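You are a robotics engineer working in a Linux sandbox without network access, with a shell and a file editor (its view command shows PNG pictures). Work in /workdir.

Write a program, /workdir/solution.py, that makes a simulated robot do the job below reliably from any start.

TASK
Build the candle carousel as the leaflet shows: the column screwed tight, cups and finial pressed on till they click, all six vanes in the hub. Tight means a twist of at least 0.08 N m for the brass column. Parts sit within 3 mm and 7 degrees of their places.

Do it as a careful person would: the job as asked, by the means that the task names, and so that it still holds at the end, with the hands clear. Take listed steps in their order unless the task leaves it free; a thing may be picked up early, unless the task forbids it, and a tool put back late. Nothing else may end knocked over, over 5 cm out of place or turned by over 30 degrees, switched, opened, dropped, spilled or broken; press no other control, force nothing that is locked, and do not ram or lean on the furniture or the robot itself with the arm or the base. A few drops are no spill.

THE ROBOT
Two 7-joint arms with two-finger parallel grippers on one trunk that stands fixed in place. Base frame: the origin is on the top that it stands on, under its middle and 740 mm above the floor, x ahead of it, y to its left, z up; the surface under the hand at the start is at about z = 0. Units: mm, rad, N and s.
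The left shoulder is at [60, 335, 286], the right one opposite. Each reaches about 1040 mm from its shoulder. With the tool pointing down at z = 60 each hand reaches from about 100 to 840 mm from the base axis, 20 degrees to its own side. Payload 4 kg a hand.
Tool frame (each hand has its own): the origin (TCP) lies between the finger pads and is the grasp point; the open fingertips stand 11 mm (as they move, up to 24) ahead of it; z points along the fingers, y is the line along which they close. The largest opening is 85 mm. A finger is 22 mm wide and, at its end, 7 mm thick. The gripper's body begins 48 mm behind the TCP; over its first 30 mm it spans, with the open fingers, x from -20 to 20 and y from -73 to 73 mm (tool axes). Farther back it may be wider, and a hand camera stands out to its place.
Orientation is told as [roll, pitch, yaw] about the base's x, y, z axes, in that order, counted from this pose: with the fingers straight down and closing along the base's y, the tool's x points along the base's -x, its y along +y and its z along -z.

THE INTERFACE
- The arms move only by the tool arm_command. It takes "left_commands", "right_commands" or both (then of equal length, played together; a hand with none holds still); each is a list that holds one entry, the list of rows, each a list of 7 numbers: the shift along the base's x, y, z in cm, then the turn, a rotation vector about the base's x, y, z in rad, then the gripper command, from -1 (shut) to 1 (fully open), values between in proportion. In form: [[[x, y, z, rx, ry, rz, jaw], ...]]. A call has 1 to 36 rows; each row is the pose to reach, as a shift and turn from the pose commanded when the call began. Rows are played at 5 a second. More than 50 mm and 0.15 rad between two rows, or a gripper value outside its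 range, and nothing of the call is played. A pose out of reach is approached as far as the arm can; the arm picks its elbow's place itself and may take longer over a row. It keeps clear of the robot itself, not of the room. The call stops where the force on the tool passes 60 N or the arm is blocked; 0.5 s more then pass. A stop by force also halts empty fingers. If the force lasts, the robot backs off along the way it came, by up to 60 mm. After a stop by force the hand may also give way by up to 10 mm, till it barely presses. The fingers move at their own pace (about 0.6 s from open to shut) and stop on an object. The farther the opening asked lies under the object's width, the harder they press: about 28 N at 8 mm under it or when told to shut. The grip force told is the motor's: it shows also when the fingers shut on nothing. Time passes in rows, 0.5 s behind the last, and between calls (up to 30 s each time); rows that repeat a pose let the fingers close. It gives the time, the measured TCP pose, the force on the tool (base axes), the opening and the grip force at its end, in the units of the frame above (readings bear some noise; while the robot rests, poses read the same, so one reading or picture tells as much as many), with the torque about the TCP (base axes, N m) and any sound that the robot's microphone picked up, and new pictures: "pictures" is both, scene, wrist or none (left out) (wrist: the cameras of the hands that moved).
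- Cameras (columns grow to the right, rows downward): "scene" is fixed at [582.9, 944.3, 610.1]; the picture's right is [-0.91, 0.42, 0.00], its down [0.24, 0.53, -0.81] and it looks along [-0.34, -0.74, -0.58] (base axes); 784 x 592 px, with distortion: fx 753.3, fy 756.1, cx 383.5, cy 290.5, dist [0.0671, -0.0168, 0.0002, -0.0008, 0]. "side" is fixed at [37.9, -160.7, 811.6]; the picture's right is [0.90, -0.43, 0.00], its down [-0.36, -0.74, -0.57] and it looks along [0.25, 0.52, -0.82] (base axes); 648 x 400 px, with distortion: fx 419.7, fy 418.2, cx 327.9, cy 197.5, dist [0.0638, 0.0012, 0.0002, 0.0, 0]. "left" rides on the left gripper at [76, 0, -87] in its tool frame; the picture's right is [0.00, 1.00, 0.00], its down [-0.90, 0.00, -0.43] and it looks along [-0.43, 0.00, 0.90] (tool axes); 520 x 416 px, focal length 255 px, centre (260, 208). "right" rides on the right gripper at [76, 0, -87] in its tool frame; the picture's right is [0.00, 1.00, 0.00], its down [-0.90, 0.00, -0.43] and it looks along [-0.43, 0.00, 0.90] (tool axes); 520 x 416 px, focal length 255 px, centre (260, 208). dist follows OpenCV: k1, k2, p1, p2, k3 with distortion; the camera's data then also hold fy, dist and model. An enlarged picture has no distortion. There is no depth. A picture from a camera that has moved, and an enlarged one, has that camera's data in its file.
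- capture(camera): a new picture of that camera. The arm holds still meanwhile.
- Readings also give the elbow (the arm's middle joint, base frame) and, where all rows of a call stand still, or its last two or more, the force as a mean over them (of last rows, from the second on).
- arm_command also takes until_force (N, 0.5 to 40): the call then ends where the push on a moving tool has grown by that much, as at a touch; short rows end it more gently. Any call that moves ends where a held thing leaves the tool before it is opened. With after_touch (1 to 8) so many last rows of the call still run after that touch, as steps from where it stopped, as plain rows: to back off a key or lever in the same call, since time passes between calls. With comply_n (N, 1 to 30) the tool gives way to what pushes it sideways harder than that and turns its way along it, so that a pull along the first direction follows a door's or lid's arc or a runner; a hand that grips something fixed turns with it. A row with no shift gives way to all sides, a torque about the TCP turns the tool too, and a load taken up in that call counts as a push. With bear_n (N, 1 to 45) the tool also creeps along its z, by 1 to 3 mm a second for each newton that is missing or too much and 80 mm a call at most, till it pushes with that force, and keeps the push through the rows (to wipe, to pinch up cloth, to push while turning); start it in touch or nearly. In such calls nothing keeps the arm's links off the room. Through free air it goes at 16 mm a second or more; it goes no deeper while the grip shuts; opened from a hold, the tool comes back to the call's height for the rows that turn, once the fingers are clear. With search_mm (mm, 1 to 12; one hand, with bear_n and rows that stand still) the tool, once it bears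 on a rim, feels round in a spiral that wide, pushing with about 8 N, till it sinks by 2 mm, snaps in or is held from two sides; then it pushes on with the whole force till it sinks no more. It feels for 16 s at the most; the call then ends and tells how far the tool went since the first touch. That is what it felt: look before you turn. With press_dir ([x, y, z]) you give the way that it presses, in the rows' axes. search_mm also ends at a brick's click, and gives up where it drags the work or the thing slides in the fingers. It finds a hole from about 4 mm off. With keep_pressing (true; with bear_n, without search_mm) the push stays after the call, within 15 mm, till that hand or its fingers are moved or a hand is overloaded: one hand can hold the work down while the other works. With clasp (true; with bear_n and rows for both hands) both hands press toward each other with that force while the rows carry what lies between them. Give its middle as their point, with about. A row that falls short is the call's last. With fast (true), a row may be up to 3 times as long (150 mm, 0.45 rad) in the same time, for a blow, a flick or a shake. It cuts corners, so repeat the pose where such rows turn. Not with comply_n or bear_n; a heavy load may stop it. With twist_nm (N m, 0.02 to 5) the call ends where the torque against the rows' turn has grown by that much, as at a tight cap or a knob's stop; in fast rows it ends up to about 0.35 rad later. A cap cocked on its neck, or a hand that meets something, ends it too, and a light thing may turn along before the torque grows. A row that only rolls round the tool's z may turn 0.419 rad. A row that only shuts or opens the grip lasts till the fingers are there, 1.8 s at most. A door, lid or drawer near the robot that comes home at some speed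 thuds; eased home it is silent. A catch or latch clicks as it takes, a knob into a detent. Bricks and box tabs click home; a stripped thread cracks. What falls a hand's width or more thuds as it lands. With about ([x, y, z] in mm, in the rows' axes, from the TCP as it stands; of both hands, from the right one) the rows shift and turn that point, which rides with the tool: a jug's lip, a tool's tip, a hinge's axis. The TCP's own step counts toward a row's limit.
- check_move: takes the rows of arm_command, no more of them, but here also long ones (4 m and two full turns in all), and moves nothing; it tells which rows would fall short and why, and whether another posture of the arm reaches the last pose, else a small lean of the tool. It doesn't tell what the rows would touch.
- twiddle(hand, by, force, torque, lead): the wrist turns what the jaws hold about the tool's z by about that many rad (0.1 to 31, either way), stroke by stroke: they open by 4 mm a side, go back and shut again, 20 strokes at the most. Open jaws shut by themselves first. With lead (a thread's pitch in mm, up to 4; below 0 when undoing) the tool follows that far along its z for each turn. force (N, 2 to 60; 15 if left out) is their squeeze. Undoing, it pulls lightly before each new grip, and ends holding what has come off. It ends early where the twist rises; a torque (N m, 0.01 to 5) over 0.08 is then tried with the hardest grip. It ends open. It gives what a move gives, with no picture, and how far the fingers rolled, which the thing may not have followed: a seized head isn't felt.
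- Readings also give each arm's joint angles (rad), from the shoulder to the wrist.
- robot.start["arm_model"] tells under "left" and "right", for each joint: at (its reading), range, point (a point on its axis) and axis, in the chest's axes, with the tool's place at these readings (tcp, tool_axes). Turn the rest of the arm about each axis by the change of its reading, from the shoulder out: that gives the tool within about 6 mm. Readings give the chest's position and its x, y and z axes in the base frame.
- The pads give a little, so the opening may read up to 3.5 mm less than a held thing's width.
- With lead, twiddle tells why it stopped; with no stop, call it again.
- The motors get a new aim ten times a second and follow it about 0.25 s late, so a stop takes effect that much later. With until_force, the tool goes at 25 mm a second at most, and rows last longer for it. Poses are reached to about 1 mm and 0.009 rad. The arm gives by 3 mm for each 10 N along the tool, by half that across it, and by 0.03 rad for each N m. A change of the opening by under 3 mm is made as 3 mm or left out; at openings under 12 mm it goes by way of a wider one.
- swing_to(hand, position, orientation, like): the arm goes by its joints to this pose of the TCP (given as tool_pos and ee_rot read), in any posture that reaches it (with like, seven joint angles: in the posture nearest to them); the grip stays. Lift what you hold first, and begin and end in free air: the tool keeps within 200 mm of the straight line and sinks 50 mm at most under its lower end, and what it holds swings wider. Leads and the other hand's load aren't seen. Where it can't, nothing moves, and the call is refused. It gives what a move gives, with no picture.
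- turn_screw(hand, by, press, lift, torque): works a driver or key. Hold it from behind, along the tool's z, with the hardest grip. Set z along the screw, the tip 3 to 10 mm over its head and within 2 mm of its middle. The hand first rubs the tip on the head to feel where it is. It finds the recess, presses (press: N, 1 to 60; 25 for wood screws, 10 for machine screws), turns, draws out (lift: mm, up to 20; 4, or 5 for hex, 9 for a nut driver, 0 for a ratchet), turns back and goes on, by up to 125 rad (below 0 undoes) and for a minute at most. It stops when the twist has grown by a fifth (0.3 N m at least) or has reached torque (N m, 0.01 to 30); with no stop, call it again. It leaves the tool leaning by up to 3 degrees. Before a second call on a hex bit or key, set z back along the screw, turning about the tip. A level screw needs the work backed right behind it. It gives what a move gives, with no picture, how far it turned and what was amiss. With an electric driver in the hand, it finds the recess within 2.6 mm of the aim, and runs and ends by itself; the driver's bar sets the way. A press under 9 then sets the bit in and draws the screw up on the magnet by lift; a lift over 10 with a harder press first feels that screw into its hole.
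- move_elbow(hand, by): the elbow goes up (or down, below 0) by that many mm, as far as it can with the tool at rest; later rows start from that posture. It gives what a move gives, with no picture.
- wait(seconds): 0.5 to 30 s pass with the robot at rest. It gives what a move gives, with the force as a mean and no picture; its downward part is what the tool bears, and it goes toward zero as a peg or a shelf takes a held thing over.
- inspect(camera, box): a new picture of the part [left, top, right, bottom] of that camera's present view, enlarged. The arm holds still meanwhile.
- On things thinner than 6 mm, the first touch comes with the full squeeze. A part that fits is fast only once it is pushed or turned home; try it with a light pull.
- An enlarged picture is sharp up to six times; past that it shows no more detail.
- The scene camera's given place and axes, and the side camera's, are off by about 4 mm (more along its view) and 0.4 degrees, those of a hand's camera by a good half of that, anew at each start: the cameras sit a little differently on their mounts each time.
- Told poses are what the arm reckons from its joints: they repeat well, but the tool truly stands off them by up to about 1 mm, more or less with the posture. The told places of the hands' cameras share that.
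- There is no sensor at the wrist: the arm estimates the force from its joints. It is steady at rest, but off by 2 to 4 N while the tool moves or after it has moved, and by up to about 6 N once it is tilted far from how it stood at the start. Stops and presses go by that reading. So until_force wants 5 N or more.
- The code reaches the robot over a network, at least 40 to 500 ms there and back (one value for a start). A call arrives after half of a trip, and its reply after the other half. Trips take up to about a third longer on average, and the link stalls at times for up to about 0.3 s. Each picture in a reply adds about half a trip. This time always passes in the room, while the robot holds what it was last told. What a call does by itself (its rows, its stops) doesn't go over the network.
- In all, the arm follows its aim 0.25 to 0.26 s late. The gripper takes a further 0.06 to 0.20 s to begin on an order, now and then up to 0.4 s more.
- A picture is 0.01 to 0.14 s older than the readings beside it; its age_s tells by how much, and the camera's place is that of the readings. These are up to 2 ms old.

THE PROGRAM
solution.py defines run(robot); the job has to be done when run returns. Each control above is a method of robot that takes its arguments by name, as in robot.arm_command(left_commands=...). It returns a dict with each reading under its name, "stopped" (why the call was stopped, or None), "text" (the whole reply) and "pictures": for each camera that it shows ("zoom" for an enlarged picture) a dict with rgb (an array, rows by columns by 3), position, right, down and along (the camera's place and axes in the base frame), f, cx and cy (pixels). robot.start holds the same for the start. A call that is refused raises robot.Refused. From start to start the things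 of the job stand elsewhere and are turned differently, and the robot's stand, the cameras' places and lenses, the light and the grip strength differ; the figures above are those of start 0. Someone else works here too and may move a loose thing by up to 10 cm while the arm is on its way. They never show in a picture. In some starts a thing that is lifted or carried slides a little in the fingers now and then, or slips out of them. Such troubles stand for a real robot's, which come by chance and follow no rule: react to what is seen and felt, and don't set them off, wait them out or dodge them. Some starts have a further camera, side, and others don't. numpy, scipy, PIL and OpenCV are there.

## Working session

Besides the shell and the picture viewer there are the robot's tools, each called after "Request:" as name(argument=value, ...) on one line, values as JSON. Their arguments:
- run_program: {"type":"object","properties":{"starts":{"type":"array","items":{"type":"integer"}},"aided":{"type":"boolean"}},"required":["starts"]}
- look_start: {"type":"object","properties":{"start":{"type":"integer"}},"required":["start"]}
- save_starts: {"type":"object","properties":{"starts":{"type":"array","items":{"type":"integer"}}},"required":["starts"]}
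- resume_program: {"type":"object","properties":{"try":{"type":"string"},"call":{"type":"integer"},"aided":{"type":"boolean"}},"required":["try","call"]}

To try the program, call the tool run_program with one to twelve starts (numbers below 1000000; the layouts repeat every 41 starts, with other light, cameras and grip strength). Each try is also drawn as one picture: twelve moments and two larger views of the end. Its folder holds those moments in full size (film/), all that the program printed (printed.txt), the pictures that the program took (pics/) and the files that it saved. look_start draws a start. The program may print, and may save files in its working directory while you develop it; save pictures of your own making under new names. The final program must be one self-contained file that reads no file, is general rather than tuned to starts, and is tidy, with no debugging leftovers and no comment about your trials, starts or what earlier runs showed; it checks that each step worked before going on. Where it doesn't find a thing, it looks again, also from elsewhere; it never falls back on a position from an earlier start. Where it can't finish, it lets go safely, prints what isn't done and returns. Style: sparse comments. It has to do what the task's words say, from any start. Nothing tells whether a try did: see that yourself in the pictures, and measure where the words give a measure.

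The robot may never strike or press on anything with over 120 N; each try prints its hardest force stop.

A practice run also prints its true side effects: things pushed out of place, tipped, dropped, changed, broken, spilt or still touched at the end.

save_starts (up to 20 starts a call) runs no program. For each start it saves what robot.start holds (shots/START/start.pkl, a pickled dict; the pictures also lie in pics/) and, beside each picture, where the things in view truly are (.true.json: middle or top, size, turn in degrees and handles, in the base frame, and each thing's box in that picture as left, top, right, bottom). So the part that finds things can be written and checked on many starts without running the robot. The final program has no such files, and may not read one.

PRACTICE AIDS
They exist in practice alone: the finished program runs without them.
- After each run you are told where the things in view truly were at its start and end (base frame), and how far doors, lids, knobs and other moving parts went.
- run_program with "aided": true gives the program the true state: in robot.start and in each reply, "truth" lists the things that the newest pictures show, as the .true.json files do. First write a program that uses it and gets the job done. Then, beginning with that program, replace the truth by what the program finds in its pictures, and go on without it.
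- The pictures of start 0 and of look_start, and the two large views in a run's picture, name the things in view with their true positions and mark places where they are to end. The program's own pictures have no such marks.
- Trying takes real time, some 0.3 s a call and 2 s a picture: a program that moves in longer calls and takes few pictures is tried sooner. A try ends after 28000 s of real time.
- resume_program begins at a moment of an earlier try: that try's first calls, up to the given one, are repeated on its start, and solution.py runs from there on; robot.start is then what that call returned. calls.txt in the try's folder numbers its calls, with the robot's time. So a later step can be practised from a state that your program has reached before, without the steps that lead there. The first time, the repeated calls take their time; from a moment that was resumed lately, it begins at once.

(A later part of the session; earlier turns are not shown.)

Request:
run_program(starts=[311,312,313,314,315,316,317,319], aided=true)

```text
start 311: the program ran to its end; ended at 1230 s after 729 calls; force stops 0; side effects: none; picture: runs/027_start311/film.png
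truly, at the start (base frame, mm): carousel base middle [269.0, 263.0, 15.0], turned -164.0 degrees; chime candle middle [587.0, 453.0, 36.0], turned -135.0 degrees; chime candle middle [555.0, 421.0, 36.0], turned -135.0 degrees; chime candle middle [523.0, 389.0, 36.0], turned -135.0 degrees; fan hub middle [210.0, 492.0, 18.0], turned -115.0 degrees; fan vane middle [89.0, 215.0, 24.0], turned -45.0 degrees; fan vane middle [51.0, 176.0, 24.0], turned -45.0 degrees; fan vane middle [12.0, 137.0, 24.0], turned -45.0 degrees; fan vane middle [206.0, 98.0, 24.0], turned -45.0 degrees; fan vane middle [167.0, 59.0, 24.0], turned -45.0 degrees; fan vane middle [128.0, 20.0, 24.0], turned -45.0 degrees; brass column middle [362.0, 364.0, 71.0], turned -138.0 degrees; brass cup middle [414.0, 342.0, 12.0], turned -121.0 degrees; brass cup middle [430.0, 469.0, 12.0], turned -168.0 degrees; brass cup middle [410.0, 586.0, 12.0], turned -113.0 degrees; flame finial middle [304.0, 516.0, 16.0], turned -138.0 degrees
truly, at the end (base frame, mm): carousel base middle [323.0, 247.0, 15.0], turned 136.0 degrees; chime candle middle [284.0, 207.0, 54.0], turned -129.0 degrees; chime candle middle [308.0, 301.0, 54.0], turned 170.0 degrees; chime candle middle [377.0, 234.0, 54.0], turned -10.0 degrees; fan hub middle [323.0, 247.0, 157.0], turned 161.0 degrees; fan vane middle [333.0, 193.0, 163.0], turned -79.0 degrees; fan vane middle [312.0, 302.0, 161.0], turned 101.0 degrees; fan vane middle [375.0, 229.0, 164.0], turned -19.0 degrees; fan vane middle [270.0, 266.0, 159.0], turned 161.0 degrees; fan vane middle [281.0, 211.0, 161.0], turned -139.0 degrees; fan vane middle [365.0, 284.0, 162.0], turned 41.0 degrees; brass column middle [323.0, 247.0, 91.0], turned 138.0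 degrees; brass cup middle [377.0, 234.0, 27.0], turned -135.0 degrees; brass cup middle [308.0, 301.0, 27.0], turned -93.0 degrees; brass cup middle [284.0, 207.0, 27.0], turned 73.0 degrees; flame finial middle [322.0, 248.0, 182.0], turned 173.0 degrees
the cup did not go in
the vane did not go in
the vane did not go in
the vane did not go in
the vane did not go in
the hand has no room at the hub
the hand has no room at the hub
the vane did not go in
the carousel is built

start 312: the program ran to its end; ended at 1106 s after 677 calls; force stops 0; side effects: none; picture: runs/027_start312/film.png
truly, at the start (base frame, mm): carousel base middle [264.0, 296.0, 15.0], turned -134.0 degrees; chime candle middle [587.0, 453.0, 36.0], turned -135.0 degrees; chime candle middle [555.0, 421.0, 36.0], turned -135.0 degrees; chime candle middle [523.0, 389.0, 36.0], turned -135.0 degrees; fan hub middle [194.0, 478.0, 18.0], turned -123.0 degrees; fan vane middle [89.0, 215.0, 24.0], turned -45.0 degrees; fan vane middle [51.0, 176.0, 24.0], turned -45.0 degrees; fan vane middle [12.0, 137.0, 24.0], turned -45.0 degrees; fan vane middle [206.0, 98.0, 24.0], turned -45.0 degrees; fan vane middle [167.0, 59.0, 24.0], turned -45.0 degrees; fan vane middle [128.0, 20.0, 24.0], turned -45.0 degrees; brass column middle [452.0, 341.0, 71.0], turned -151.0 degrees; brass cup middle [413.0, 382.0, 12.0], turned -140.0 degrees; brass cup middle [464.0, 418.0, 12.0], turned -160.0 degrees; brass cup middle [412.0, 468.0, 12.0], turned -128.0 degrees; flame finial middle [378.0, 434.0, 16.0], turned -98.0 degrees
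truly, at the end (base frame, mm): carousel base middle [325.0, 238.0, 15.0], turned -114.0 degrees; chime candle middle [280.0, 205.0, 54.0], turned -79.0 degrees; chime candle middle [319.0, 294.0, 54.0], turned 161.0 degrees; chime candle middle [376.0, 216.0, 54.0], turned 41.0 degrees; fan hub middle [325.0, 238.0, 157.0], turned 154.0 degrees; fan vane middle [329.0, 183.0, 162.0], turned -86.0 degrees; fan vane middle [321.0, 294.0, 160.0], turned 94.0 degrees; fan vane middle [375.0, 214.0, 161.0], turned -26.0 degrees; fan vane middle [275.0, 263.0, 162.0], turned 154.0 degrees; fan vane middle [371.0, 270.0, 160.0], turned 34.0 degrees; fan vane middle [279.0, 207.0, 163.0], turned -146.0 degrees; brass column middle [325.0, 238.0, 91.0], turned -156.0 degrees; brass cup middle [376.0, 216.0, 27.0], turned -174.0 degrees; brass cup middle [318.0, 294.0, 27.0], turned -70.0 degrees; brass cup middle [280.0, 205.0, 27.0], turned 83.0 degrees; flame finial middle [325.0, 239.0, 182.0], turned -130.0 degrees
the column is not in its seat
the cup did not go in
the cup slipped out of the fingers
the candle did not go in
the hub did not go in
the finial did not go in
the vane did not go in
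the carousel is built

start 313: the program ran to its end; ended at 939 s after 643 calls; force stops 0; side effects: none; picture: runs/027_start313/film.png
truly, at the start (base frame, mm): carousel base middle [254.0, 274.0, 15.0], turned -137.0 degrees; chime candle middle [587.0, 453.0, 36.0], turned -135.0 degrees; chime candle middle [555.0, 421.0, 36.0], turned -135.0 degrees; chime candle middle [523.0, 389.0, 36.0], turned -135.0 degrees; fan hub middle [301.0, 505.0, 18.0], turned -140.0 degrees; fan vane middle [89.0, 215.0, 24.0], turned -45.0 degrees; fan vane middle [51.0, 176.0, 24.0], turned -45.0 degrees; fan vane middle [12.0, 137.0, 24.0], turned -45.0 degrees; fan vane middle [206.0, 98.0, 24.0], turned -45.0 degrees; fan vane middle [167.0, 59.0, 24.0], turned -45.0 degrees; fan vane middle [128.0, 20.0, 24.0], turned -45.0 degrees; brass column middle [455.0, 345.0, 71.0], turned -141.0 degrees; brass cup middle [393.0, 396.0, 12.0], turned -129.0 degrees; brass cup middle [449.0, 406.0, 12.0], turned -142.0 degrees; brass cup middle [457.0, 533.0, 12.0], turned -139.0 degrees; flame finial middle [280.0, 567.0, 16.0], turned -162.0 degrees
truly, at the end (base frame, mm): carousel base middle [324.0, 248.0, 15.0], turned -107.0 degrees; chime candle middle [283.0, 210.0, 54.0], turned -132.0 degrees; chime candle middle [311.0, 303.0, 54.0], turned 168.0 degrees; chime candle middle [377.0, 232.0, 54.0], turned 48.0 degrees; fan hub middle [324.0, 248.0, 157.0], turned 154.0 degrees; fan vane middle [328.0, 193.0, 162.0], turned -86.0 degrees; fan vane middle [320.0, 304.0, 161.0], turned 94.0 degrees; fan vane middle [374.0, 224.0, 162.0], turned -26.0 degrees; fan vane middle [274.0, 273.0, 161.0], turned 154.0 degrees; fan vane middle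 [370.0, 279.0, 161.0], turned 34.0 degrees; fan vane middle [278.0, 217.0, 162.0], turned -146.0 degrees; brass column middle [324.0, 248.0, 91.0], turned -123.0 degrees; brass cup middle [377.0, 232.0, 27.0], turned -145.0 degrees; brass cup middle [311.0, 303.0, 27.0], turned -59.0 degrees; brass cup middle [283.0, 210.0, 27.0], turned 55.0 degrees; flame finial middle [323.0, 248.0, 182.0], turned 133.0 degrees
the cup did not go in
the candle did not go in
the hub did not go in
the finial did not go in
the vane did not go in
the carousel is built

start 314: the program ran to its end; ended at 1220 s after 750 calls; force stops 0; side effects: none; picture: runs/027_start314/film.png
truly, at the start (base frame, mm): carousel base middle [280.0, 267.0, 15.0], turned -112.0 degrees; chime candle middle [587.0, 453.0, 36.0], turned -135.0 degrees; chime candle middle [555.0, 421.0, 36.0], turned -135.0 degrees; chime candle middle [523.0, 389.0, 36.0], turned -135.0 degrees; fan hub middle [264.0, 476.0, 18.0], turned -124.0 degrees; fan vane middle [89.0, 215.0, 24.0], turned -45.0 degrees; fan vane middle [51.0, 176.0, 24.0], turned -45.0 degrees; fan vane middle [12.0, 137.0, 24.0], turned -45.0 degrees; fan vane middle [206.0, 98.0, 24.0], turned -45.0 degrees; fan vane middle [167.0, 59.0, 24.0], turned -45.0 degrees; fan vane middle [128.0, 20.0, 24.0], turned -45.0 degrees; brass column middle [408.0, 344.0, 71.0], turned -122.0 degrees; brass cup middle [388.0, 393.0, 12.0], turned -144.0 degrees; brass cup middle [447.0, 404.0, 12.0], turned -120.0 degrees; brass cup middle [474.0, 476.0, 12.0], turned -144.0 degrees; flame finial middle [342.0, 428.0, 16.0], turned -157.0 degrees
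truly, at the end (base frame, mm): carousel base middle [319.0, 243.0, 15.0], turned -112.0 degrees; chime candle middle [274.0, 209.0, 54.0], turned -77.0 degrees; chime candle middle [311.0, 298.0, 54.0], turned 162.0 degrees; chime candle middle [371.0, 222.0, 54.0], turned -18.0 degrees; fan hub middle [319.0, 243.0, 157.0], turned 152.0 degrees; fan vane middle [321.0, 188.0, 162.0], turned -88.0 degrees; fan vane middle [317.0, 299.0, 160.0], turned 92.0 degrees; fan vane middle [368.0, 217.0, 160.0], turned -28.0 degrees; fan vane middle [270.0, 269.0, 162.0], turned 152.0 degrees; fan vane middle [366.0, 273.0, 160.0], turned 32.0 degrees; fan vane middle [272.0, 214.0, 163.0], turned -148.0 degrees; brass column middle [319.0, 243.0, 91.0], turned -144.0 degrees; brass cup middle [371.0, 222.0, 27.0], turned -177.0 degrees; brass cup middle [311.0, 299.0, 27.0], turned -33.0 degrees; brass cup middle [274.0, 209.0, 27.0], turned 63.0 degrees; flame finial middle [320.0, 244.0, 182.0], turned 167.0 degrees
the cup did not go in
the hub did not go in
the finial did not go in
the vane did not go in
the vane did not go in
the carousel is built

start 315: the program ran to its end; ended at 881 s after 453 calls; force stops 0; side effects: carousel vane is still touched; picture: runs/027_start315/film.png
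truly, at the start (base frame, mm): carousel base middle [289.0, 266.0, 15.0], turned -145.0 degrees; chime candle middle [587.0, 453.0, 36.0], turned -135.0 degrees; chime candle middle [555.0, 421.0, 36.0], turned -135.0 degrees; chime candle middle [523.0, 389.0, 36.0], turned -135.0 degrees; fan hub middle [295.0, 483.0, 18.0], turned -145.0 degrees; fan vane middle [90.0, 215.0, 24.0], turned -45.0 degrees; fan vane middle [51.0, 176.0, 24.0], turned -45.0 degrees; fan vane middle [12.0, 137.0, 24.0], turned -45.0 degrees; fan vane middle [206.0, 98.0, 24.0], turned -45.0 degrees; fan vane middle [167.0, 59.0, 24.0], turned -45.0 degrees; fan vane middle [128.0, 20.0, 24.0], turned -45.0 degrees; brass column middle [468.0, 343.0, 71.0], turned -145.0 degrees; brass cup middle [403.0, 409.0, 12.0], turned -161.0 degrees; brass cup middle [443.0, 467.0, 12.0], turned -144.0 degrees; brass cup middle [537.0, 519.0, 12.0], turned -117.0 degrees; flame finial middle [407.0, 507.0, 16.0], turned -104.0 degrees
truly, at the end (base frame, mm): carousel base middle [321.0, 249.0, 15.0], turned -105.0 degrees; chime candle middle [281.0, 210.0, 54.0], turned -70.0 degrees; chime candle middle [307.0, 303.0, 54.0], turned 169.0 degrees; chime candle middle [375.0, 235.0, 54.0], turned 49.0 degrees; fan hub middle [321.0, 250.0, 157.0], turned 156.0 degrees; fan vane middle [190.0, -79.0, 343.0], turned 90.0 degrees; fan vane middle [51.0, 176.0, 24.0], turned -45.0 degrees; fan vane middle [12.0, 137.0, 24.0], turned -45.0 degrees; fan vane middle [206.0, 98.0, 24.0], turned -45.0 degrees; fan vane middle [167.0, 59.0, 24.0], turned -45.0 degrees; fan vane middle [128.0, 20.0, 24.0], turned -45.0 degrees; brass column middle [321.0, 249.0, 91.0], turned -113.0 degrees;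 brass cup middle [375.0, 235.0, 27.0], turned 175.0 degrees; brass cup middle [306.0, 303.0, 27.0], turned -48.0 degrees; brass cup middle [281.0, 210.0, 27.0], turned 89.0 degrees; flame finial middle [321.0, 250.0, 182.0], turned -146.0 degrees
the cup did not go in
the candle did not go in
the vane did not go in
the hand has no room at the hub
the hand has no room at the hub
the right hand has no clear way
the right hand has no clear way
the right hand has no clear way
the right hand has no clear way
enough

start 316: the program ran to its end; ended at 1165 s after 796 calls; force stops 0; side effects: none; picture: runs/027_start316/film.png
truly, at the start (base frame, mm): carousel base middle [255.0, 269.0, 15.0], turned -107.0 degrees; chime candle middle [587.0, 453.0, 36.0], turned -135.0 degrees; chime candle middle [555.0, 421.0, 36.0], turned -135.0 degrees; chime candle middle [523.0, 389.0, 36.0], turned -135.0 degrees; fan hub middle [308.0, 475.0, 18.0], turned -110.0 degrees; fan vane middle [89.0, 215.0, 24.0], turned -45.0 degrees; fan vane middle [51.0, 176.0, 24.0], turned -45.0 degrees; fan vane middle [12.0, 137.0, 24.0], turned -45.0 degrees; fan vane middle [206.0, 98.0, 24.0], turned -45.0 degrees; fan vane middle [167.0, 59.0, 24.0], turned -45.0 degrees; fan vane middle [128.0, 20.0, 24.0], turned -45.0 degrees; brass column middle [461.0, 406.0, 71.0], turned -139.0 degrees; brass cup middle [424.0, 354.0, 12.0], turned -169.0 degrees; brass cup middle [433.0, 510.0, 12.0], turned -133.0 degrees; brass cup middle [492.0, 491.0, 12.0], turned -147.0 degrees; flame finial middle [390.0, 448.0, 16.0], turned -165.0 degrees
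truly, at the end (base frame, mm): carousel base middle [323.0, 247.0, 15.0], turned -106.0 degrees; chime candle middle [283.0, 208.0, 54.0], turned -130.0 degrees; chime candle middle [309.0, 301.0, 54.0], turned 168.0 degrees; chime candle middle [376.0, 232.0, 54.0], turned 49.0 degrees; fan hub middle [323.0, 246.0, 157.0], turned -148.0 degrees; fan vane middle [372.0, 220.0, 159.0], turned -28.0 degrees; fan vane middle [274.0, 272.0, 164.0], turned 152.0 degrees; fan vane middle [370.0, 276.0, 162.0], turned 32.0 degrees; fan vane middle [276.0, 216.0, 161.0], turned -148.0 degrees; fan vane middle [326.0, 191.0, 159.0], turned -88.0 degrees; fan vane middle [320.0, 302.0, 164.0], turned 92.0 degrees; brass column middle [323.0, 247.0, 91.0], turned -161.0 degrees; brass cup middle [376.0, 231.0, 27.0], turned 176.0 degrees; brass cup middle [309.0, 301.0, 27.0], turned -71.0 degrees; brass cup middle [282.0, 208.0, 27.0], turned 58.0 degrees; flame finial middle [323.0, 245.0, 182.0], turned 157.0 degrees
the cup did not go in
the candle did not go in
the hub did not go in
the finial did not go in
the vane did not go in
the hand has no room at the hub
the hand has no room at the hub
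the vane did not go in
the hand has no room at the hub
the hand has no room at the hub
the carousel is built

start 317: the program ran to its end; ended at 1067 s after 713 calls; force stops 0; side effects: none; picture: runs/027_start317/film.png
truly, at the start (base frame, mm): carousel base middle [261.0, 245.0, 15.0], turned -121.0 degrees; chime candle middle [587.0, 453.0, 36.0], turned -135.0 degrees; chime candle middle [555.0, 421.0, 36.0], turned -135.0 degrees; chime candle middle [523.0, 389.0, 36.0], turned -135.0 degrees; fan hub middle [345.0, 472.0, 18.0], turned -97.0 degrees; fan vane middle [90.0, 215.0, 24.0], turned -45.0 degrees; fan vane middle [51.0, 176.0, 24.0], turned -45.0 degrees; fan vane middle [12.0, 137.0, 24.0], turned -45.0 degrees; fan vane middle [206.0, 98.0, 24.0], turned -45.0 degrees; fan vane middle [167.0, 59.0, 24.0], turned -45.0 degrees; fan vane middle [128.0, 20.0, 24.0], turned -45.0 degrees; brass column middle [470.0, 351.0, 71.0], turned -141.0 degrees; brass cup middle [386.0, 387.0, 12.0], turned -165.0 degrees; brass cup middle [431.0, 415.0, 12.0], turned -132.0 degrees; brass cup middle [528.0, 513.0, 12.0], turned -144.0 degrees; flame finial middle [306.0, 562.0, 16.0], turned -166.0 degrees
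truly, at the end (base frame, mm): carousel base middle [313.0, 232.0, 15.0], turned -109.0 degrees; chime candle middle [271.0, 196.0, 54.0], turned -135.0 degrees; chime candle middle [303.0, 288.0, 54.0], turned 165.0 degrees; chime candle middle [366.0, 214.0, 54.0], turned 45.0 degrees; fan hub middle [313.0, 232.0, 157.0], turned -142.0 degrees; fan vane middle [365.0, 211.0, 161.0], turned -22.0 degrees; fan vane middle [262.0, 253.0, 162.0], turned 158.0 degrees; fan vane middle [357.0, 266.0, 163.0], turned 38.0 degrees; fan vane middle [269.0, 198.0, 160.0], turned -142.0 degrees; fan vane middle [305.0, 287.0, 163.0], turned 98.0 degrees; fan vane middle [321.0, 177.0, 160.0], turned -82.0 degrees; brass column middle [313.0, 232.0, 91.0], turned -146.0 degrees; brass cup middle [366.0, 214.0, 27.0], turned 175.0 degrees; brass cup middle [303.0, 287.0, 27.0], turned -52.0 degrees; brass cup middle [271.0, 196.0, 27.0], turned 66.0 degrees; flame finial middle [313.0, 231.0, 182.0], turned 133.0 degrees
the column is not in its seat
the cup did not go in
the candle did not go in
the vane did not go in
the vane did not go in
the hand has no room at the hub
the hand has no room at the hub
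the carousel is built

start 319: the program ran to its end; ended at 998 s after 652 calls; force stops 0; side effects: none; picture: runs/027_start319/film.png
truly, at the start (base frame, mm): carousel base middle [267.0, 259.0, 15.0], turned -166.0 degrees; chime candle middle [587.0, 453.0, 36.0], turned -135.0 degrees; chime candle middle [555.0, 421.0, 36.0], turned -135.0 degrees; chime candle middle [523.0, 389.0, 36.0], turned -135.0 degrees; fan hub middle [244.0, 493.0, 18.0], turned -143.0 degrees; fan vane middle [89.0, 215.0, 24.0], turned -45.0 degrees; fan vane middle [51.0, 176.0, 24.0], turned -45.0 degrees; fan vane middle [12.0, 137.0, 24.0], turned -45.0 degrees; fan vane middle [206.0, 98.0, 24.0], turned -45.0 degrees; fan vane middle [167.0, 59.0, 24.0], turned -45.0 degrees; fan vane middle [128.0, 20.0, 24.0], turned -45.0 degrees; brass column middle [467.0, 334.0, 71.0], turned -140.0 degrees; brass cup middle [450.0, 286.0, 12.0], turned -134.0 degrees; brass cup middle [509.0, 445.0, 12.0], turned -121.0 degrees; brass cup middle [450.0, 467.0, 12.0], turned -122.0 degrees; flame finial middle [392.0, 357.0, 16.0], turned -151.0 degrees
truly, at the end (base frame, mm): carousel base middle [323.0, 254.0, 15.0], turned 134.0 degrees; chime candle middle [282.0, 216.0, 54.0], turned -131.0 degrees; chime candle middle [310.0, 309.0, 54.0], turned 168.0 degrees; chime candle middle [376.0, 239.0, 54.0], turned -12.0 degrees; fan hub middle [323.0, 254.0, 157.0], turned 155.0 degrees; fan vane middle [328.0, 199.0, 161.0], turned -85.0 degrees; fan vane middle [318.0, 310.0, 161.0], turned 95.0 degrees; fan vane middle [373.0, 231.0, 161.0], turned -25.0 degrees; fan vane middle [273.0, 278.0, 162.0], turned 155.0 degrees; fan vane middle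 [369.0, 286.0, 161.0], turned 35.0 degrees; fan vane middle [278.0, 222.0, 162.0], turned -145.0 degrees; brass column middle [323.0, 254.0, 91.0], turned 144.0 degrees; brass cup middle [376.0, 239.0, 27.0], turned 99.0 degrees; brass cup middle [282.0, 216.0, 27.0], turned 153.0 degrees; brass cup middle [310.0, 309.0, 27.0], turned -48.0 degrees; flame finial middle [323.0, 255.0, 182.0], turned -178.0 degrees
the cup did not go in
the candle did not go in
the hub did not go in
the vane did not go in
the carousel is built
```

```bash
cd /workdir && ls && wc -l src/*.py && cat src/c_arm.py
```

```text
build.py
dev.py
e1.py
e2.py
e3.py
e4.py
e5.py
ed.py
fake.py
geo.py
hook.py
lib0.py
mont.py
pics
replay.py
runs
shots
solution.py
src
src_v17
src_v20
src_v21
src_v22
src_v23
src_v24
src_v25
start0
t1.py
t10.py
t11.py
t2.py
t3.py
t4.py
t5.py
t6.py
t7.py
t8.py
t9.py
t_base.py
t_c.py
t_e.py
t_f.py
t_g.py
t_hand.py
t_l2.py
t_load.py
t_log.py
t_m.py
t_r.py
t_s.py
t_s2.py
t_shapes.py
t_v.py
tmp
  287 src/a_shapes.py
  340 src/b_sight.py
  229 src/c_arm.py
  300 src/d_bench.py
  772 src/e_job.py
 1928 total


# ---------------------------------------------------------------- arms

UPPER_ARM, FOREARM, WRIST = 420.8, 314.3, 309.5
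LAST_JOINT_END, ELBOW_HELP = 3.02, .5


class Mishap(Exception):
    """Something went wrong that a fresh look, near that place, and another go may mend."""

    def __init__(self, text, near=None):
        super().__init__(text)
        self.near = near


def tool_pose(point, yaw, lean=0):
    return shift(*point) @ turn(z=yaw) @ FINGERS_DOWN @ turn(y=lean)


def lean_and_yaw(pose):
    lean = between(-UP, pose[:3, 2])
    return lean, bearing(-(turn(*-lean) @ pose)[:3, 0])


def slant(pose):
    """How far the fingers point away from straight down."""
    return np.pi - tilt(pose)


def backed(tool, part):
    """The tool drawn back along its axis till the fingertips are clear of the part."""
    nearest = min(apply(inv(tool), member.corners())[:, 2].min() for member in part.family())
    return tool @ shift(z=min(nearest - 38, -30))


class Arm:
    def __init__(self, robot, side):
        self.robot, self.side, start = robot, side, robot.start
        joints = start['arm_model'][side]['point']
        self.shoulder = np.add(start['chest position'], [*joints[0][:2], joints[1][2]])
        self.asked, self.load, self.sounds, self.misses = 85, None, '', 0
        self.note(start)
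        self.lens, self.home = start['pictures'][side], self.joints
        self.mount = inv(self.pose) @ camera_pose(self.lens)
        self.calibrated = self.staying = False

    def note(self, reply):
        axes = Rotation.from_euler('xyz', reply[f'{self.side}_ee_rot']).as_matrix()
        self.pose = frame(reply[f'{self.side}_tool_pos'], axes) @ FINGERS_DOWN
        self.opening, self.elbow = reply[f'{self.side}_opening'], np.array(reply[f'{self.side}_elbow'])
        self.joints, self.clock = list(reply[f'{self.side}_joint angles']), reply['clock']
        self.sounds += str(reply.get('heard', ''))
        if self.load and (self.opening < self.held_at / 3 or 'left the tool' in (reply['stopped'] or '')):
            part, self.load = self.held()[0], None
            raise Mishap(f'the {part.shape.name} slipped out of the fingers', part.middle)
        return reply

    def hold(self, thing):
        self.load, self.held_at, self.misses = Thing(thing.shape, inv(self.pose) @ thing.pose), self.opening, 0

    def held(self, pose=None):
        pose = self.pose if pose is None else pose
        return [Thing(self.load.shape, pose @ self.load.pose)] if self.load else []

    def wrist(self, pose):
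        return apply(pose, (0, 0, -WRIST)) - self.shoulder

    def forearm(self, pose):
        """The direction from the elbow to the wrist, with the elbow up."""
        wrist = self.wrist(pose)
        dip = np.arccos(np.clip((FOREARM ** 2 + wrist @ wrist - UPPER_ARM ** 2) / (2 * FOREARM * norm(wrist)), -1, 1))
        return np.cos(dip) * unit(wrist) + np.sin(dip) * np.cross(unit(np.cross(UP, wrist)), unit(wrist))

    def limbs(self, pose, opening):
        wrist, limbs = apply(pose, (0, 0, -WRIST)), [Thing(hand(round(opening), True), pose)]
        if wrist[2] < 360:
            limbs.append(Thing(LOWER_ARM, shift(*wrist) @ turn(*between(UP, -self.forearm(pose)))))
        return limbs

    def bend(self, pose):
        """By how much the wrist bends, and to which side; 0 is the usual side, toward the shoulder."""
        forearm, side = self.forearm(pose), unit(np.cross(UP, self.wrist(pose)))
        return np.arccos(forearm @ pose[:3, 2]), bearing([np.cross(side, forearm) @ pose[:3, 2], side @ pose[:3, 2]])

    def roll(self, pose):
        """How far the last joint stands from the middle of its range."""
        return wrap(lean_and_yaw(pose)[1] - bearing(self.wrist(pose)) - np.pi)

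    def slack(self, point):
        """How far inside the arm's reach a point lies, with the fingers down."""
        span = norm(point + WRIST * UP - self.shoulder)
        return min(span - 249, 724 - span)

    def reaches(self, pose, most_roll=160 * DEG):
        return (249 < norm(self.wrist(pose)) < 724 and abs(self.roll(pose)) <= most_roll
                and self.bend(pose)[0] < 114 * DEG)

    def mark(self, tool, opening, clearance, back=40, lift=20):
        """Rates a pose of the hand by the room round it and behind it; below 0 it is of no use."""
        poses = [tool, tool @ shift(z=-back)]
        if not all(map(self.reaches, (*poses, shift(z=lift) @ tool))) or Thing(hand(round(opening)), tool).bottom() < 1:
            return -99
        room = min(clearance(*self.limbs(p, opening)) for p in poses[:1 + bool(back)])
        return min(room, 12) - 1 - abs(self.roll(tool)) / 3

    def strain(self, pose):
        """How far the arm is from the middle of its ranges."""
        bend, side = self.bend(pose)
        return norm([self.roll(pose) / 2.5, (norm(self.wrist(pose)) - 490) / 200, bend - .9, side / 1.6]) ** 2

    def way(self, a, b, step=40, angle=.13):
        """Poses from a to b; the hand turns the way round that its last joint allows."""
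        (lean_a, yaw_a), (lean_b, yaw_b) = lean_and_yaw(a), lean_and_yaw(b)
        yaw = wrap(yaw_b - yaw_a)
        if abs(yaw) > .2:
            yaw = self.roll(b) - self.roll(a) + wrap(bearing(self.wrist(b)) - bearing(self.wrist(a)))
        move, lean = b[:3, 3] - a[:3, 3], lean_b - lean_a
        count = int(max(norm(move) / step, (abs(yaw) + norm(lean)) / angle)) + 1
        return [shift(*a[:3, 3] + t * move) @ turn(*lean_a + t * lean) @ turn(z=yaw_a + t * yaw) @ FINGERS_DOWN
                for t in np.arange(1, count + 1) / count]

    def rows(self, poses):
        turns = Rotation.from_matrix([p[:3, :3] @ self.pose[:3, :3].T for p in poses]).as_rotvec()
        for k in range(1, len(turns)):
            if norm(turns[k] - turns[k - 1]) > np.pi:
                turns[k] -= 2 * np.pi * unit(turns[k])
        shifts = [(p[:3, 3] - self.pose[:3, 3]) / 10 for p in poses]
        return np.c_[shifts, turns, np.full(len(poses), self.asked / 42.5 - 1)].tolist()

    def last_joint(self, poses):
        """The last joint's angles on a way, with the elbow up; a nearly straight wrist may change sides."""
        angles = [bearing(self.forearm(pose) @ pose[:3, :3]) for pose in poses if self.bend(pose)[0] > .3]
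        return np.unwrap([self.joints[6] * (-1 if self.side == 'left' else 1), *angles], period=np.pi)[1:]

    def allows(self, *goals):
        legs = list(zip((self.pose, *goals), goals))
        if (abs(self.last_joint([p for leg in legs for p in self.way(*leg)])) > LAST_JOINT_END + ELBOW_HELP).any():
            return False
        rows = self.rows([p for leg in legs for p in self.way(*leg, 90, .5)])
        return 'every row is in reach' in self.robot.check_move(**{f'{self.side}_commands': [rows]})['text']

    def play(self, poses, **options):
        """Runs through the poses; tells why the arm was stopped, if it was."""
        while poses:
            rows = list(takewhile(lambda row: norm(row[3:6]) < 3, self.rows(poses[:36])))
            reply = self.note(self.robot.arm_command(**{f'{self.side}_commands': [rows]}, **options))
            if reply['stopped']:
                return reply['stopped']
            poses = poses[len(rows):]

    def move(self, *goals, step=None):
        """Goes through the goals. Where the wrist changes sides the elbow swings out, so it is raised on the way."""
        step = step or (25 if self.load else 40)
        poses = [p for a, b in zip((self.pose, *goals), goals) if a is not b for p in [*self.way(a, b, step), b]]
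        while poses:
            swing = abs(wrap(np.diff([self.bend(pose)[1] for pose in (self.pose, *poses)]))).cumsum()
            count = max(2, np.searchsorted(swing, .7))
            stopped, poses = self.play(poses[:count]), poses[count:]
            if stopped or poses:
                self.raise_elbow()
            if stopped:
                raise Mishap(f'the {self.side} arm was stopped: {stopped}')
            if poses and self.elbow_out() > 200 and abs(self.joints[6]) > LAST_JOINT_END:
                raise Mishap(f'the {self.side} wrist can turn no further')

    def elbow_out(self):
        return abs((self.elbow - self.shoulder) @ unit(np.cross(UP, self.wrist(self.pose))))

    def wound_up(self):
        """Whether the last joint is at its end or the first one, with the hand empty, is near its own."""
        return abs(self.joints[6]) > LAST_JOINT_END or not self.load and abs(self.joints[0] - self.home[0]) > 1.7

    def raise_elbow(self):
        if self.elbow_out() > 70:
            self.note(self.robot.move_elbow(hand=self.side, by=200))

    def swing(self, goal):
        """Goes to the goal by the joints, into the usual posture."""
        angles = Rotation.from_matrix((goal @ FINGERS_DOWN)[:3, :3]).as_euler('xyz').tolist()
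        with suppress(self.robot.Refused):
            self.note(self.robot.swing_to(hand=self.side, position=goal[:3, 3].tolist(), orientation=angles,
                                          like=self.home))

    def error(self, goal):
        """How far the fingertips are from where they should be."""
        return norm(apply(self.pose, (0, 0, 30)) - apply(goal, (0, 0, 30)))

    def settle(self, goal):
        for _ in range(4):
            self.move(goal, step=20)
            if self.error(goal) < .45:
                break

    def feel(self, goal, force, step=4):
        """Goes to the goal unless it touches something first."""
        return bool(self.play([*self.way(self.pose, goal, step), goal], until_force=force))

    def grip(self, opening):
        self.asked = opening
        if opening:
            self.load = None
        self.play([self.pose])

    def picture(self, data, pose):
        picture = Picture(data, pose @ self.mount)
        picture.cover = [Thing(fingers(round(self.opening)), pose), *self.held(pose)]
        return picture

    def look(self, points=None, margin=8):
        """A picture of the hand's camera, enlarged round the points."""
        if points is None:
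            return self.picture(self.robot.capture(camera=self.side)['pictures'][self.side], self.pose)
        whole = self.picture(self.lens, self.pose)
        pixels = np.clip(whole.project(points), 0, whole.extent)
        half = np.ptp(pixels, axis=0) / 2 + margin * whole.scale(np.mean(points, 0))
        half = whole.extent * np.clip((half / whole.extent).max(), .11, .5)
        middle = np.clip((pixels.min(0) + pixels.max(0)) / 2, half, whole.extent - half)
        corners = [int(round(v)) for v in (*middle - half, *middle + half)]
        return self.picture(self.robot.inspect(camera=self.side, box=corners)['pictures']['zoom'], self.pose)

    def calibrate(self):
        """Finds where the camera truly sits, from the pads in its picture."""
        pads = Thing(pad_sides(85.2), self.pose)
        picture = self.look(pads.corners())
        picture.cover = []
        seen, agrees = measure(picture, pads, (), (8, 7, 9, 0, 0, 0), (3, 3, 3, 0, 0, 0), self.pose[:3, :3])
        if agrees > .6:
            self.mount, self.calibrated = inv(seen) @ self.pose @ self.mount, True
```

```bash
cd /workdir && cat src/d_bench.py
```

```text
# ---------------------------------------------------------------- what is on the table

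COUNTS = {BASE: 1, COLUMN: 1, CUP: 3, CANDLE: 3, HUB: 1, FINIAL: 1, VANE: 6}
RACKED = {CANDLE: shift(z=5), VANE: shift(z=8) @ turn(y=2 * DEG)}

VIEWS = {'left': [(290, 450, 360, -45, -12), (375, 535, 360, -45, -12), (330, 470, 330, -135, 0),
                  (480, 480, 330, -60, 0), (400, 400, 350, -225, 0), (330, 280, 340, -135, 0)],
         'right': [(170, 110, 280, -135, 0), (120, 110, 240, -45, 0), (250, 160, 330, -225, 0)]}
PARKING = {'left': tool_pose((350, 600, 340), -45 * DEG), 'right': tool_pose((190, -110, 360), -90 * DEG)}


class Bench:
    """Keeps track of the things on the table and moves the hands among them."""

    def __init__(self, robot):
        self.left, self.right = self.arms = Arm(robot, 'left'), Arm(robot, 'right')
        self.fixtures = [Thing(PEDESTAL, shift(*arm.shoulder[:2])) for arm in self.arms]
        self.loose, self.doubtful, self.racks, self.leaflet, self.ground = [], [], [], None, None
        self.base, self.hint, self.chance = Thing(BASE, np.eye(4)), None, np.random.default_rng(0)

    def things(self, but=()):
        known = [member for thing in self.loose for member in thing.family()]
        return [t for t in known + self.racks + self.fixtures + [self.leaflet] if t and t not in but]

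    def other(self, arm):
        return self.right if arm is self.left else self.left

    def missing(self, shape):
        known = self.loose + self.base.family()[1:] + self.left.held() + self.right.held()
        return COUNTS[shape] - sum(thing.shape is shape for thing in known)

    def screens(self, thing):
        """What may hide parts of the thing."""
        foot = thing.pose[:3, 3]
        racked = thing.shape in RACKED and tilt(thing.pose) < .1 and 2 < foot[2] < 12
        near = [t for t in self.things(but=[thing]) if norm(t.middle - thing.middle) < 200]
        return near + ([rack(thing.shape, foot, foot + thing.pose[:3, 1] / 100)] if racked else [])

    # ------------------------------------------------------------ moving

    def room(self, but=(), extra=()):
        """A function that tells how far some bodies stay from everything else."""
        points = np.vstack([t.skin() for t in self.things([self.leaflet, *but]) + self.doubtful + list(extra)])

        def clearance(*bodies):
            gaps = [body.gap(points) for body in bodies]
            if self.leaflet:
                # Behind the leaflet there may be a wall.
                gaps += [self.leaflet.gap(body.skin()) - 4 for body in bodies]
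                gaps += [apply(inv(self.leaflet.pose), body.corners())[:, 0].min() - EASEL.low[0] for body in bodies]
            return min(gaps)
        return clearance

    def route(self, arm, goal, opening, then=(), but=()):
        """The corners of the shortest way to the goal that is clear and in reach, or None."""
        other = self.other(arm)
        if goal is not PARKING[arm.side] and not other.staying:
            self.park(other)
        clearance = self.room(but, [Thing(hand(round(other.opening)), other.pose), *other.held()])

        def gap(pose, width=opening, slide=0):
            if not arm.reaches(pose, np.pi):
                return -99
            bodies = arm.limbs(pose, width) + arm.held(pose) + (arm.held(shift(z=-slide) @ pose) if slide else [])
            return min(clearance(*bodies), *(body.bottom() + 7 for body in bodies))

        def exits(pose, width, most=9):
            least, found = min(most, gap(pose, width) - 2), [(0, pose)]
            inward = unit(1.2 * UP - unit(arm.wrist(pose) * (1, 1, 0)))
            for way in [UP] + [-pose[:3, 2]] * int(slant(pose) > .1) + [inward] * int(norm(arm.wrist(pose)) > 480):
                steps = ((far, shift(*far * way) @ pose) for far in (12, 25, 38, 55, 75, 95, 120, 145, 170, 200, 230))
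                found += list(takewhile(lambda step: gap(step[1], width) > least, steps))[::2]
            found = [step for step in found if min(gap(step[1]), gap(step[1], width)) > 9]
            if self.hint is None or not found:
                return found
            return [step for step in found if step[1][2, 3] >= min(225, max(s[1][2, 3] for s in found))]

        if gap(goal) < -2:
            return None
        starts = exits(arm.pose, arm.opening) or exits(arm.pose, arm.opening, -2)
        pairs = sorted(product(starts, exits(goal, opening)), key=lambda pair: pair[0][0] + pair[1][0])
        # Where it can be, a load goes high enough to slide down in the fingers.
        for slide in (15, 0) if arm.load else (0,):
            clear = ([a, b, goal] for (_, a), (_, b) in pairs
                     if all(gap(p, slide=slide) > 9 for p in arm.way(a, b, 15, .15)))
            for corners in islice(clear, 0, 99 if goal is PARKING[arm.side] else 24, 3):
                if arm.allows(*corners, *then):
                    return corners

    def travel(self, arm, goal, opening=None):
        width = arm.opening if opening is None else opening
        corners = self.route(arm, goal, width)
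        if not corners:
            self.park(arm, afresh=True)
            corners = self.route(arm, goal, width)
        if not corners:
            raise Mishap(f'the {arm.side} hand has no clear way')
        if opening not in (None, arm.asked):
            arm.move(corners.pop(0))
            arm.grip(opening)
        arm.move(*corners)
        arm.raise_elbow()
        if arm.error(goal) > 1.5:
            arm.move(goal)
        if arm.error(goal) > 8:
            raise Mishap(f'the {arm.side} hand fell short')

    def parked(self, arm):
        return arm.error(PARKING[arm.side]) < 30

    def park(self, arm, afresh=False):
        """Takes the arm out of the way; where no straight way will do, by its joints and high up."""
        goal = PARKING[arm.side]
        if self.parked(arm) and not afresh:
            return
        arm.raise_elbow()
        corners = self.route(arm, goal, arm.opening)
        if corners:
            arm.move(*corners)
        else:
            top = shift(*-60 * arm.pose[:3, 2]) @ arm.pose
            arm.move(top, shift(*-80 * unit(arm.wrist(top)[:2]), max(0, 380 - top[2, 3])) @ top)
        if arm.pose[2, 3] > 300 and (not corners or abs(np.subtract(arm.joints, arm.home)).max() > 1):
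            arm.swing(goal)
        if not self.parked(arm):
            raise Mishap(f'the {arm.side} hand has no clear way')
        arm.raise_elbow()

    # ------------------------------------------------------------ looking

    def rounds(self, *arms):
        return [(arm, tool_pose((x, y, z), yaw * DEG, lean * DEG))
                for arm in arms for x, y, z, yaw, lean in VIEWS[arm.side]]

    def views_of(self, point):
        """Arms and poses that look at a place from four sides."""
        for side in np.array([135, -45, 45, -135]) * DEG:
            pose = shift(*point[:2]) @ turn(z=side) @ tool_pose((45, 0, 255), np.pi)
            for arm in sorted(self.arms, key=self.parked):
                if not arm.load and arm.mark(pose, 85, self.room(), 0, 0) > 8 and self.route(arm, pose, 85):
                    yield arm, pose
                    break

    def view(self, arm, pose):
        self.travel(arm, pose, None if arm.load else 85)
        if not arm.calibrated and not arm.load:
            arm.calibrate()
        return arm.look()

    def survey(self):
        """Finds the leaflet, the parts and the stretch of table that they stand on."""
        for arm in self.arms:
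            arm.move(shift(z=max(0, 360 - arm.pose[2, 3])) @ arm.pose)
        for arm in reversed(self.arms):
            arm.move(PARKING[arm.side])
            arm.raise_elbow()
            arm.home = arm.joints
        pictures = []
        for arm, pose in self.rounds(self.left):
            pictures.append(self.view(arm, pose))
            self.leaflet = find_leaflet(pictures) if len(pictures) > 1 else None
            if self.leaflet:
                break
        shapes = [shape for shape in COUNTS if shape is not VANE]
        self.take_in(self.left, pictures[-1], shapes)
        self.search(shapes, self.rounds(self.left, self.right))
        self.search([VANE], self.rounds(self.right, self.left))
        if len(self.loose) < 5:
            raise Mishap('the parts are not in sight')
        self.ground = ConvexHull([thing.middle[:2] for thing in self.loose]).equations

    def search(self, shapes, views):
        """Goes through the views till all parts of these shapes are known."""
        views = iter(views)
        while any(map(self.missing, shapes)) and (view := next(views, None)):
            picture = self.view(*view)
            self.take_in(view[0], picture, shapes)
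            if self.hint is not None:
                self.find_strays(view[0], picture, [shape for shape in shapes if shape is not BASE])

    def take_in(self, arm, picture, shapes):
        """Forgets what is no longer in its place, and adds the missing parts that stand upright in the picture."""
        for thing in list(self.loose):
            others = self.screens(thing)
            if picture.shows(thing.skin(), others).mean() > .6 and fill(picture, thing, others) < .1:
                self.loose.remove(thing)
        hidden = picture.silhouette(picture.cover + self.things()).astype(np.float32)
        found, closeups = [], []
        for shape in filter(self.missing, shapes):
            rest = RACKED.get(shape, np.eye(4))
            visible = shape.above(20 - rest[2, 3]) if shape in RACKED else shape
            sighted = sightings(picture, visible, rest, (shape is VANE) * 2 * np.pi, hidden)
            found += [(score, Thing(shape, thing.pose)) for score, thing in sighted[:self.missing(shape) * 2 + 4]]
        for _, thing in sorted(found, key=lambda f: -f[0]):
            skin = thing.skin()
            if not self.missing(thing.shape) or any(t.gap(skin) < -1 for t in self.things(but=self.racks)):
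                continue
            if thing.shape in RACKED and self.hint is not None and all(r.gap(skin) > 0 for r in self.racks):
                continue
            if picture.shows(skin).mean() > .6:
                closeup = next((c for c in closeups if (abs(c.project(skin) / c.extent - .5) < .48).all()
                                and c.scale(thing.middle) * thing.shape.size > 35), None)
                if closeup is None:
                    closeups.append(closeup := arm.look(skin, 25))
                self.add(closeup, thing)

    def add(self, picture, thing):
        if thing.shape is BASE:
            self.base.move_to(shift(*thing.pose[:2, 3]) @ turn(z=bearing(self.base.pose[:3, 0])))
            thing = self.base
        least = .45 if self.hint is None or thing is self.base else .55
        if not self.confirm(picture, thing, least, spread=(7, 7, 0, 0, 0, .25 if thing.shape is VANE else np.pi)):
            return
        if thing is self.base:
            turns = [Thing(thing.whole().shape, thing.pose @ turn(z=k * BASE.period)) for k in range(3)]
            thing.move_to(max(turns, key=lambda t: agreement(picture, t) + .04 * (t is turns[0])).pose)
        if fill(picture, thing, self.screens(thing)) > .15:
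            for other in self.loose:
                if thing.shape in RACKED and other.shape is thing.shape and apart(thing.pose, other.pose) < 70:
                    self.racks.append(rack(thing.shape, other.pose[:3, 3], thing.pose[:3, 3]))
            self.loose.append(thing)

    def stations(self, arm, point):
        """Two more poses to look at a point from, roughly square to each other from where the hand is."""
        around, clearance = point + ring(25, 0, 8), self.room()

        def merit(offset):
            pose = shift(*offset) @ arm.pose
            return arm.picture(arm.lens, pose).shows(around, self.things()).sum() - norm(pose[:3, 3] - point) / 300

        offsets = [offset for offset in sorted(ring(100, 0, 12), key=merit, reverse=True)
                   if arm.mark(shift(*offset) @ arm.pose, 85, clearance, 0, 0) > 8]
        square = [offset for offset in offsets if abs(unit(offset) @ unit(offsets[0])) < .6]
        return [pose for pose in (shift(*offset) @ arm.pose for offset in offsets[:1] + square[:1]) if arm.allows(pose)]

    def find_strays(self, arm, picture, shapes):
        """Measures, from three sides, what has the colour of a missing part and lies anyhow."""
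        spots = [(shape, pixel, picture.at_height(pixel, 10))
                 for shape in filter(self.missing, shapes) for pixel in patches(picture, shape, self.things())]
        spots = sorted(spots, key=lambda spot: norm(spot[2][:2] - self.hint[:2]))[:3]
        stations = self.stations(arm, spots[0][2]) if spots else []
        if not stations:
            return

        def closeup(shape, point):
            return arm.look([point], 1.5 * shape.size + 10)

        firsts = [closeup(shape, point) for shape, _, point in spots]
        second, leads = self.view(arm, stations[0]), []
        for (shape, pixel, _), first in zip(spots, firsts):
            if again := patches(second, shape, self.things()):
                points, miss = triangulate(picture, [pixel], second, again)
                miss[abs(points[:, 2] - 100) > 125] = 99
                if miss.min() < shape.size / 2:
                    middle = points[miss.argmin()]
                    leads.append((shape, middle, [first, closeup(shape, middle)]))
        if leads and stations[1:]:
            self.travel(arm, stations[1])
        for shape, middle, pictures in leads:
            if self.missing(shape):
                pictures += [closeup(shape, middle) for _ in stations[1:]]
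                thing, agrees = free_fit(pictures, shape, middle, self.things())
                if agrees > .42 and all(norm(t.middle - thing.middle) > 6 for t in self.things()):
                    self.adopt(thing, np.mean([picture.eye for picture in pictures], 0))

    def adopt(self, thing, eye):
        """Notes a stray part, set exactly on the table, a rack or the base if it nearly is."""
        resting = norm(to_rest(thing)) * thing.shape.size < 4
        settled, ray = nudge(thing, [0, 0, 0, *to_rest(thing) * resting]), thing.middle - eye
        thing.doubt = 1
        supports = [t for t in [self.base, *self.racks] if t.gap(thing.skin()) < 5]
        for level in 0, *(t.shape.pieces[0][:, 2].max() for t in supports):
            if abs(settled.bottom() - level) < 4.5:
                thing = nudge(settled, [*ray * (level - settled.bottom()) / ray[2], 0, 0, 0])
                thing.doubt = .2 if resting else .6
        self.loose.append(thing)

    def confirm(self, picture, thing, least, **how):
        """Measures the thing in the picture; False if it is not there."""
        model, others = thing, self.screens(thing)
        if thing is self.base:
            model, others = thing.whole(), [t for t in others if t not in thing.family(but=HUB)]
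        pose, agrees = measure(picture, model, others, **how)
        if agrees > least:
            thing.move_to(pose)
        return agrees > least

    def check(self, arm, thing, picture=None):
        """Measures a thing from close by."""
        picture = picture or arm.look(thing.corners())
        wobble = .05 * (1 if thing.shape is HUB and thing not in self.loose else thing.doubt)
        spin = np.pi if thing.shape is HUB and tilt(thing.pose) < .12 else .1
        if not self.confirm(picture, thing, .27 if thing is self.base else .38, spread=(5, 5, 0, 0, 0, spin),
                            sigma=(5, 5, 2.5 * thing.doubt, wobble, wobble, .2)):
            lost = thing if thing in self.loose else self.base
            self.loose.remove(lost)
            self.doubtful += lost.family()
            raise Mishap(f'the {thing.shape.name} is not where it was', thing.middle)
```

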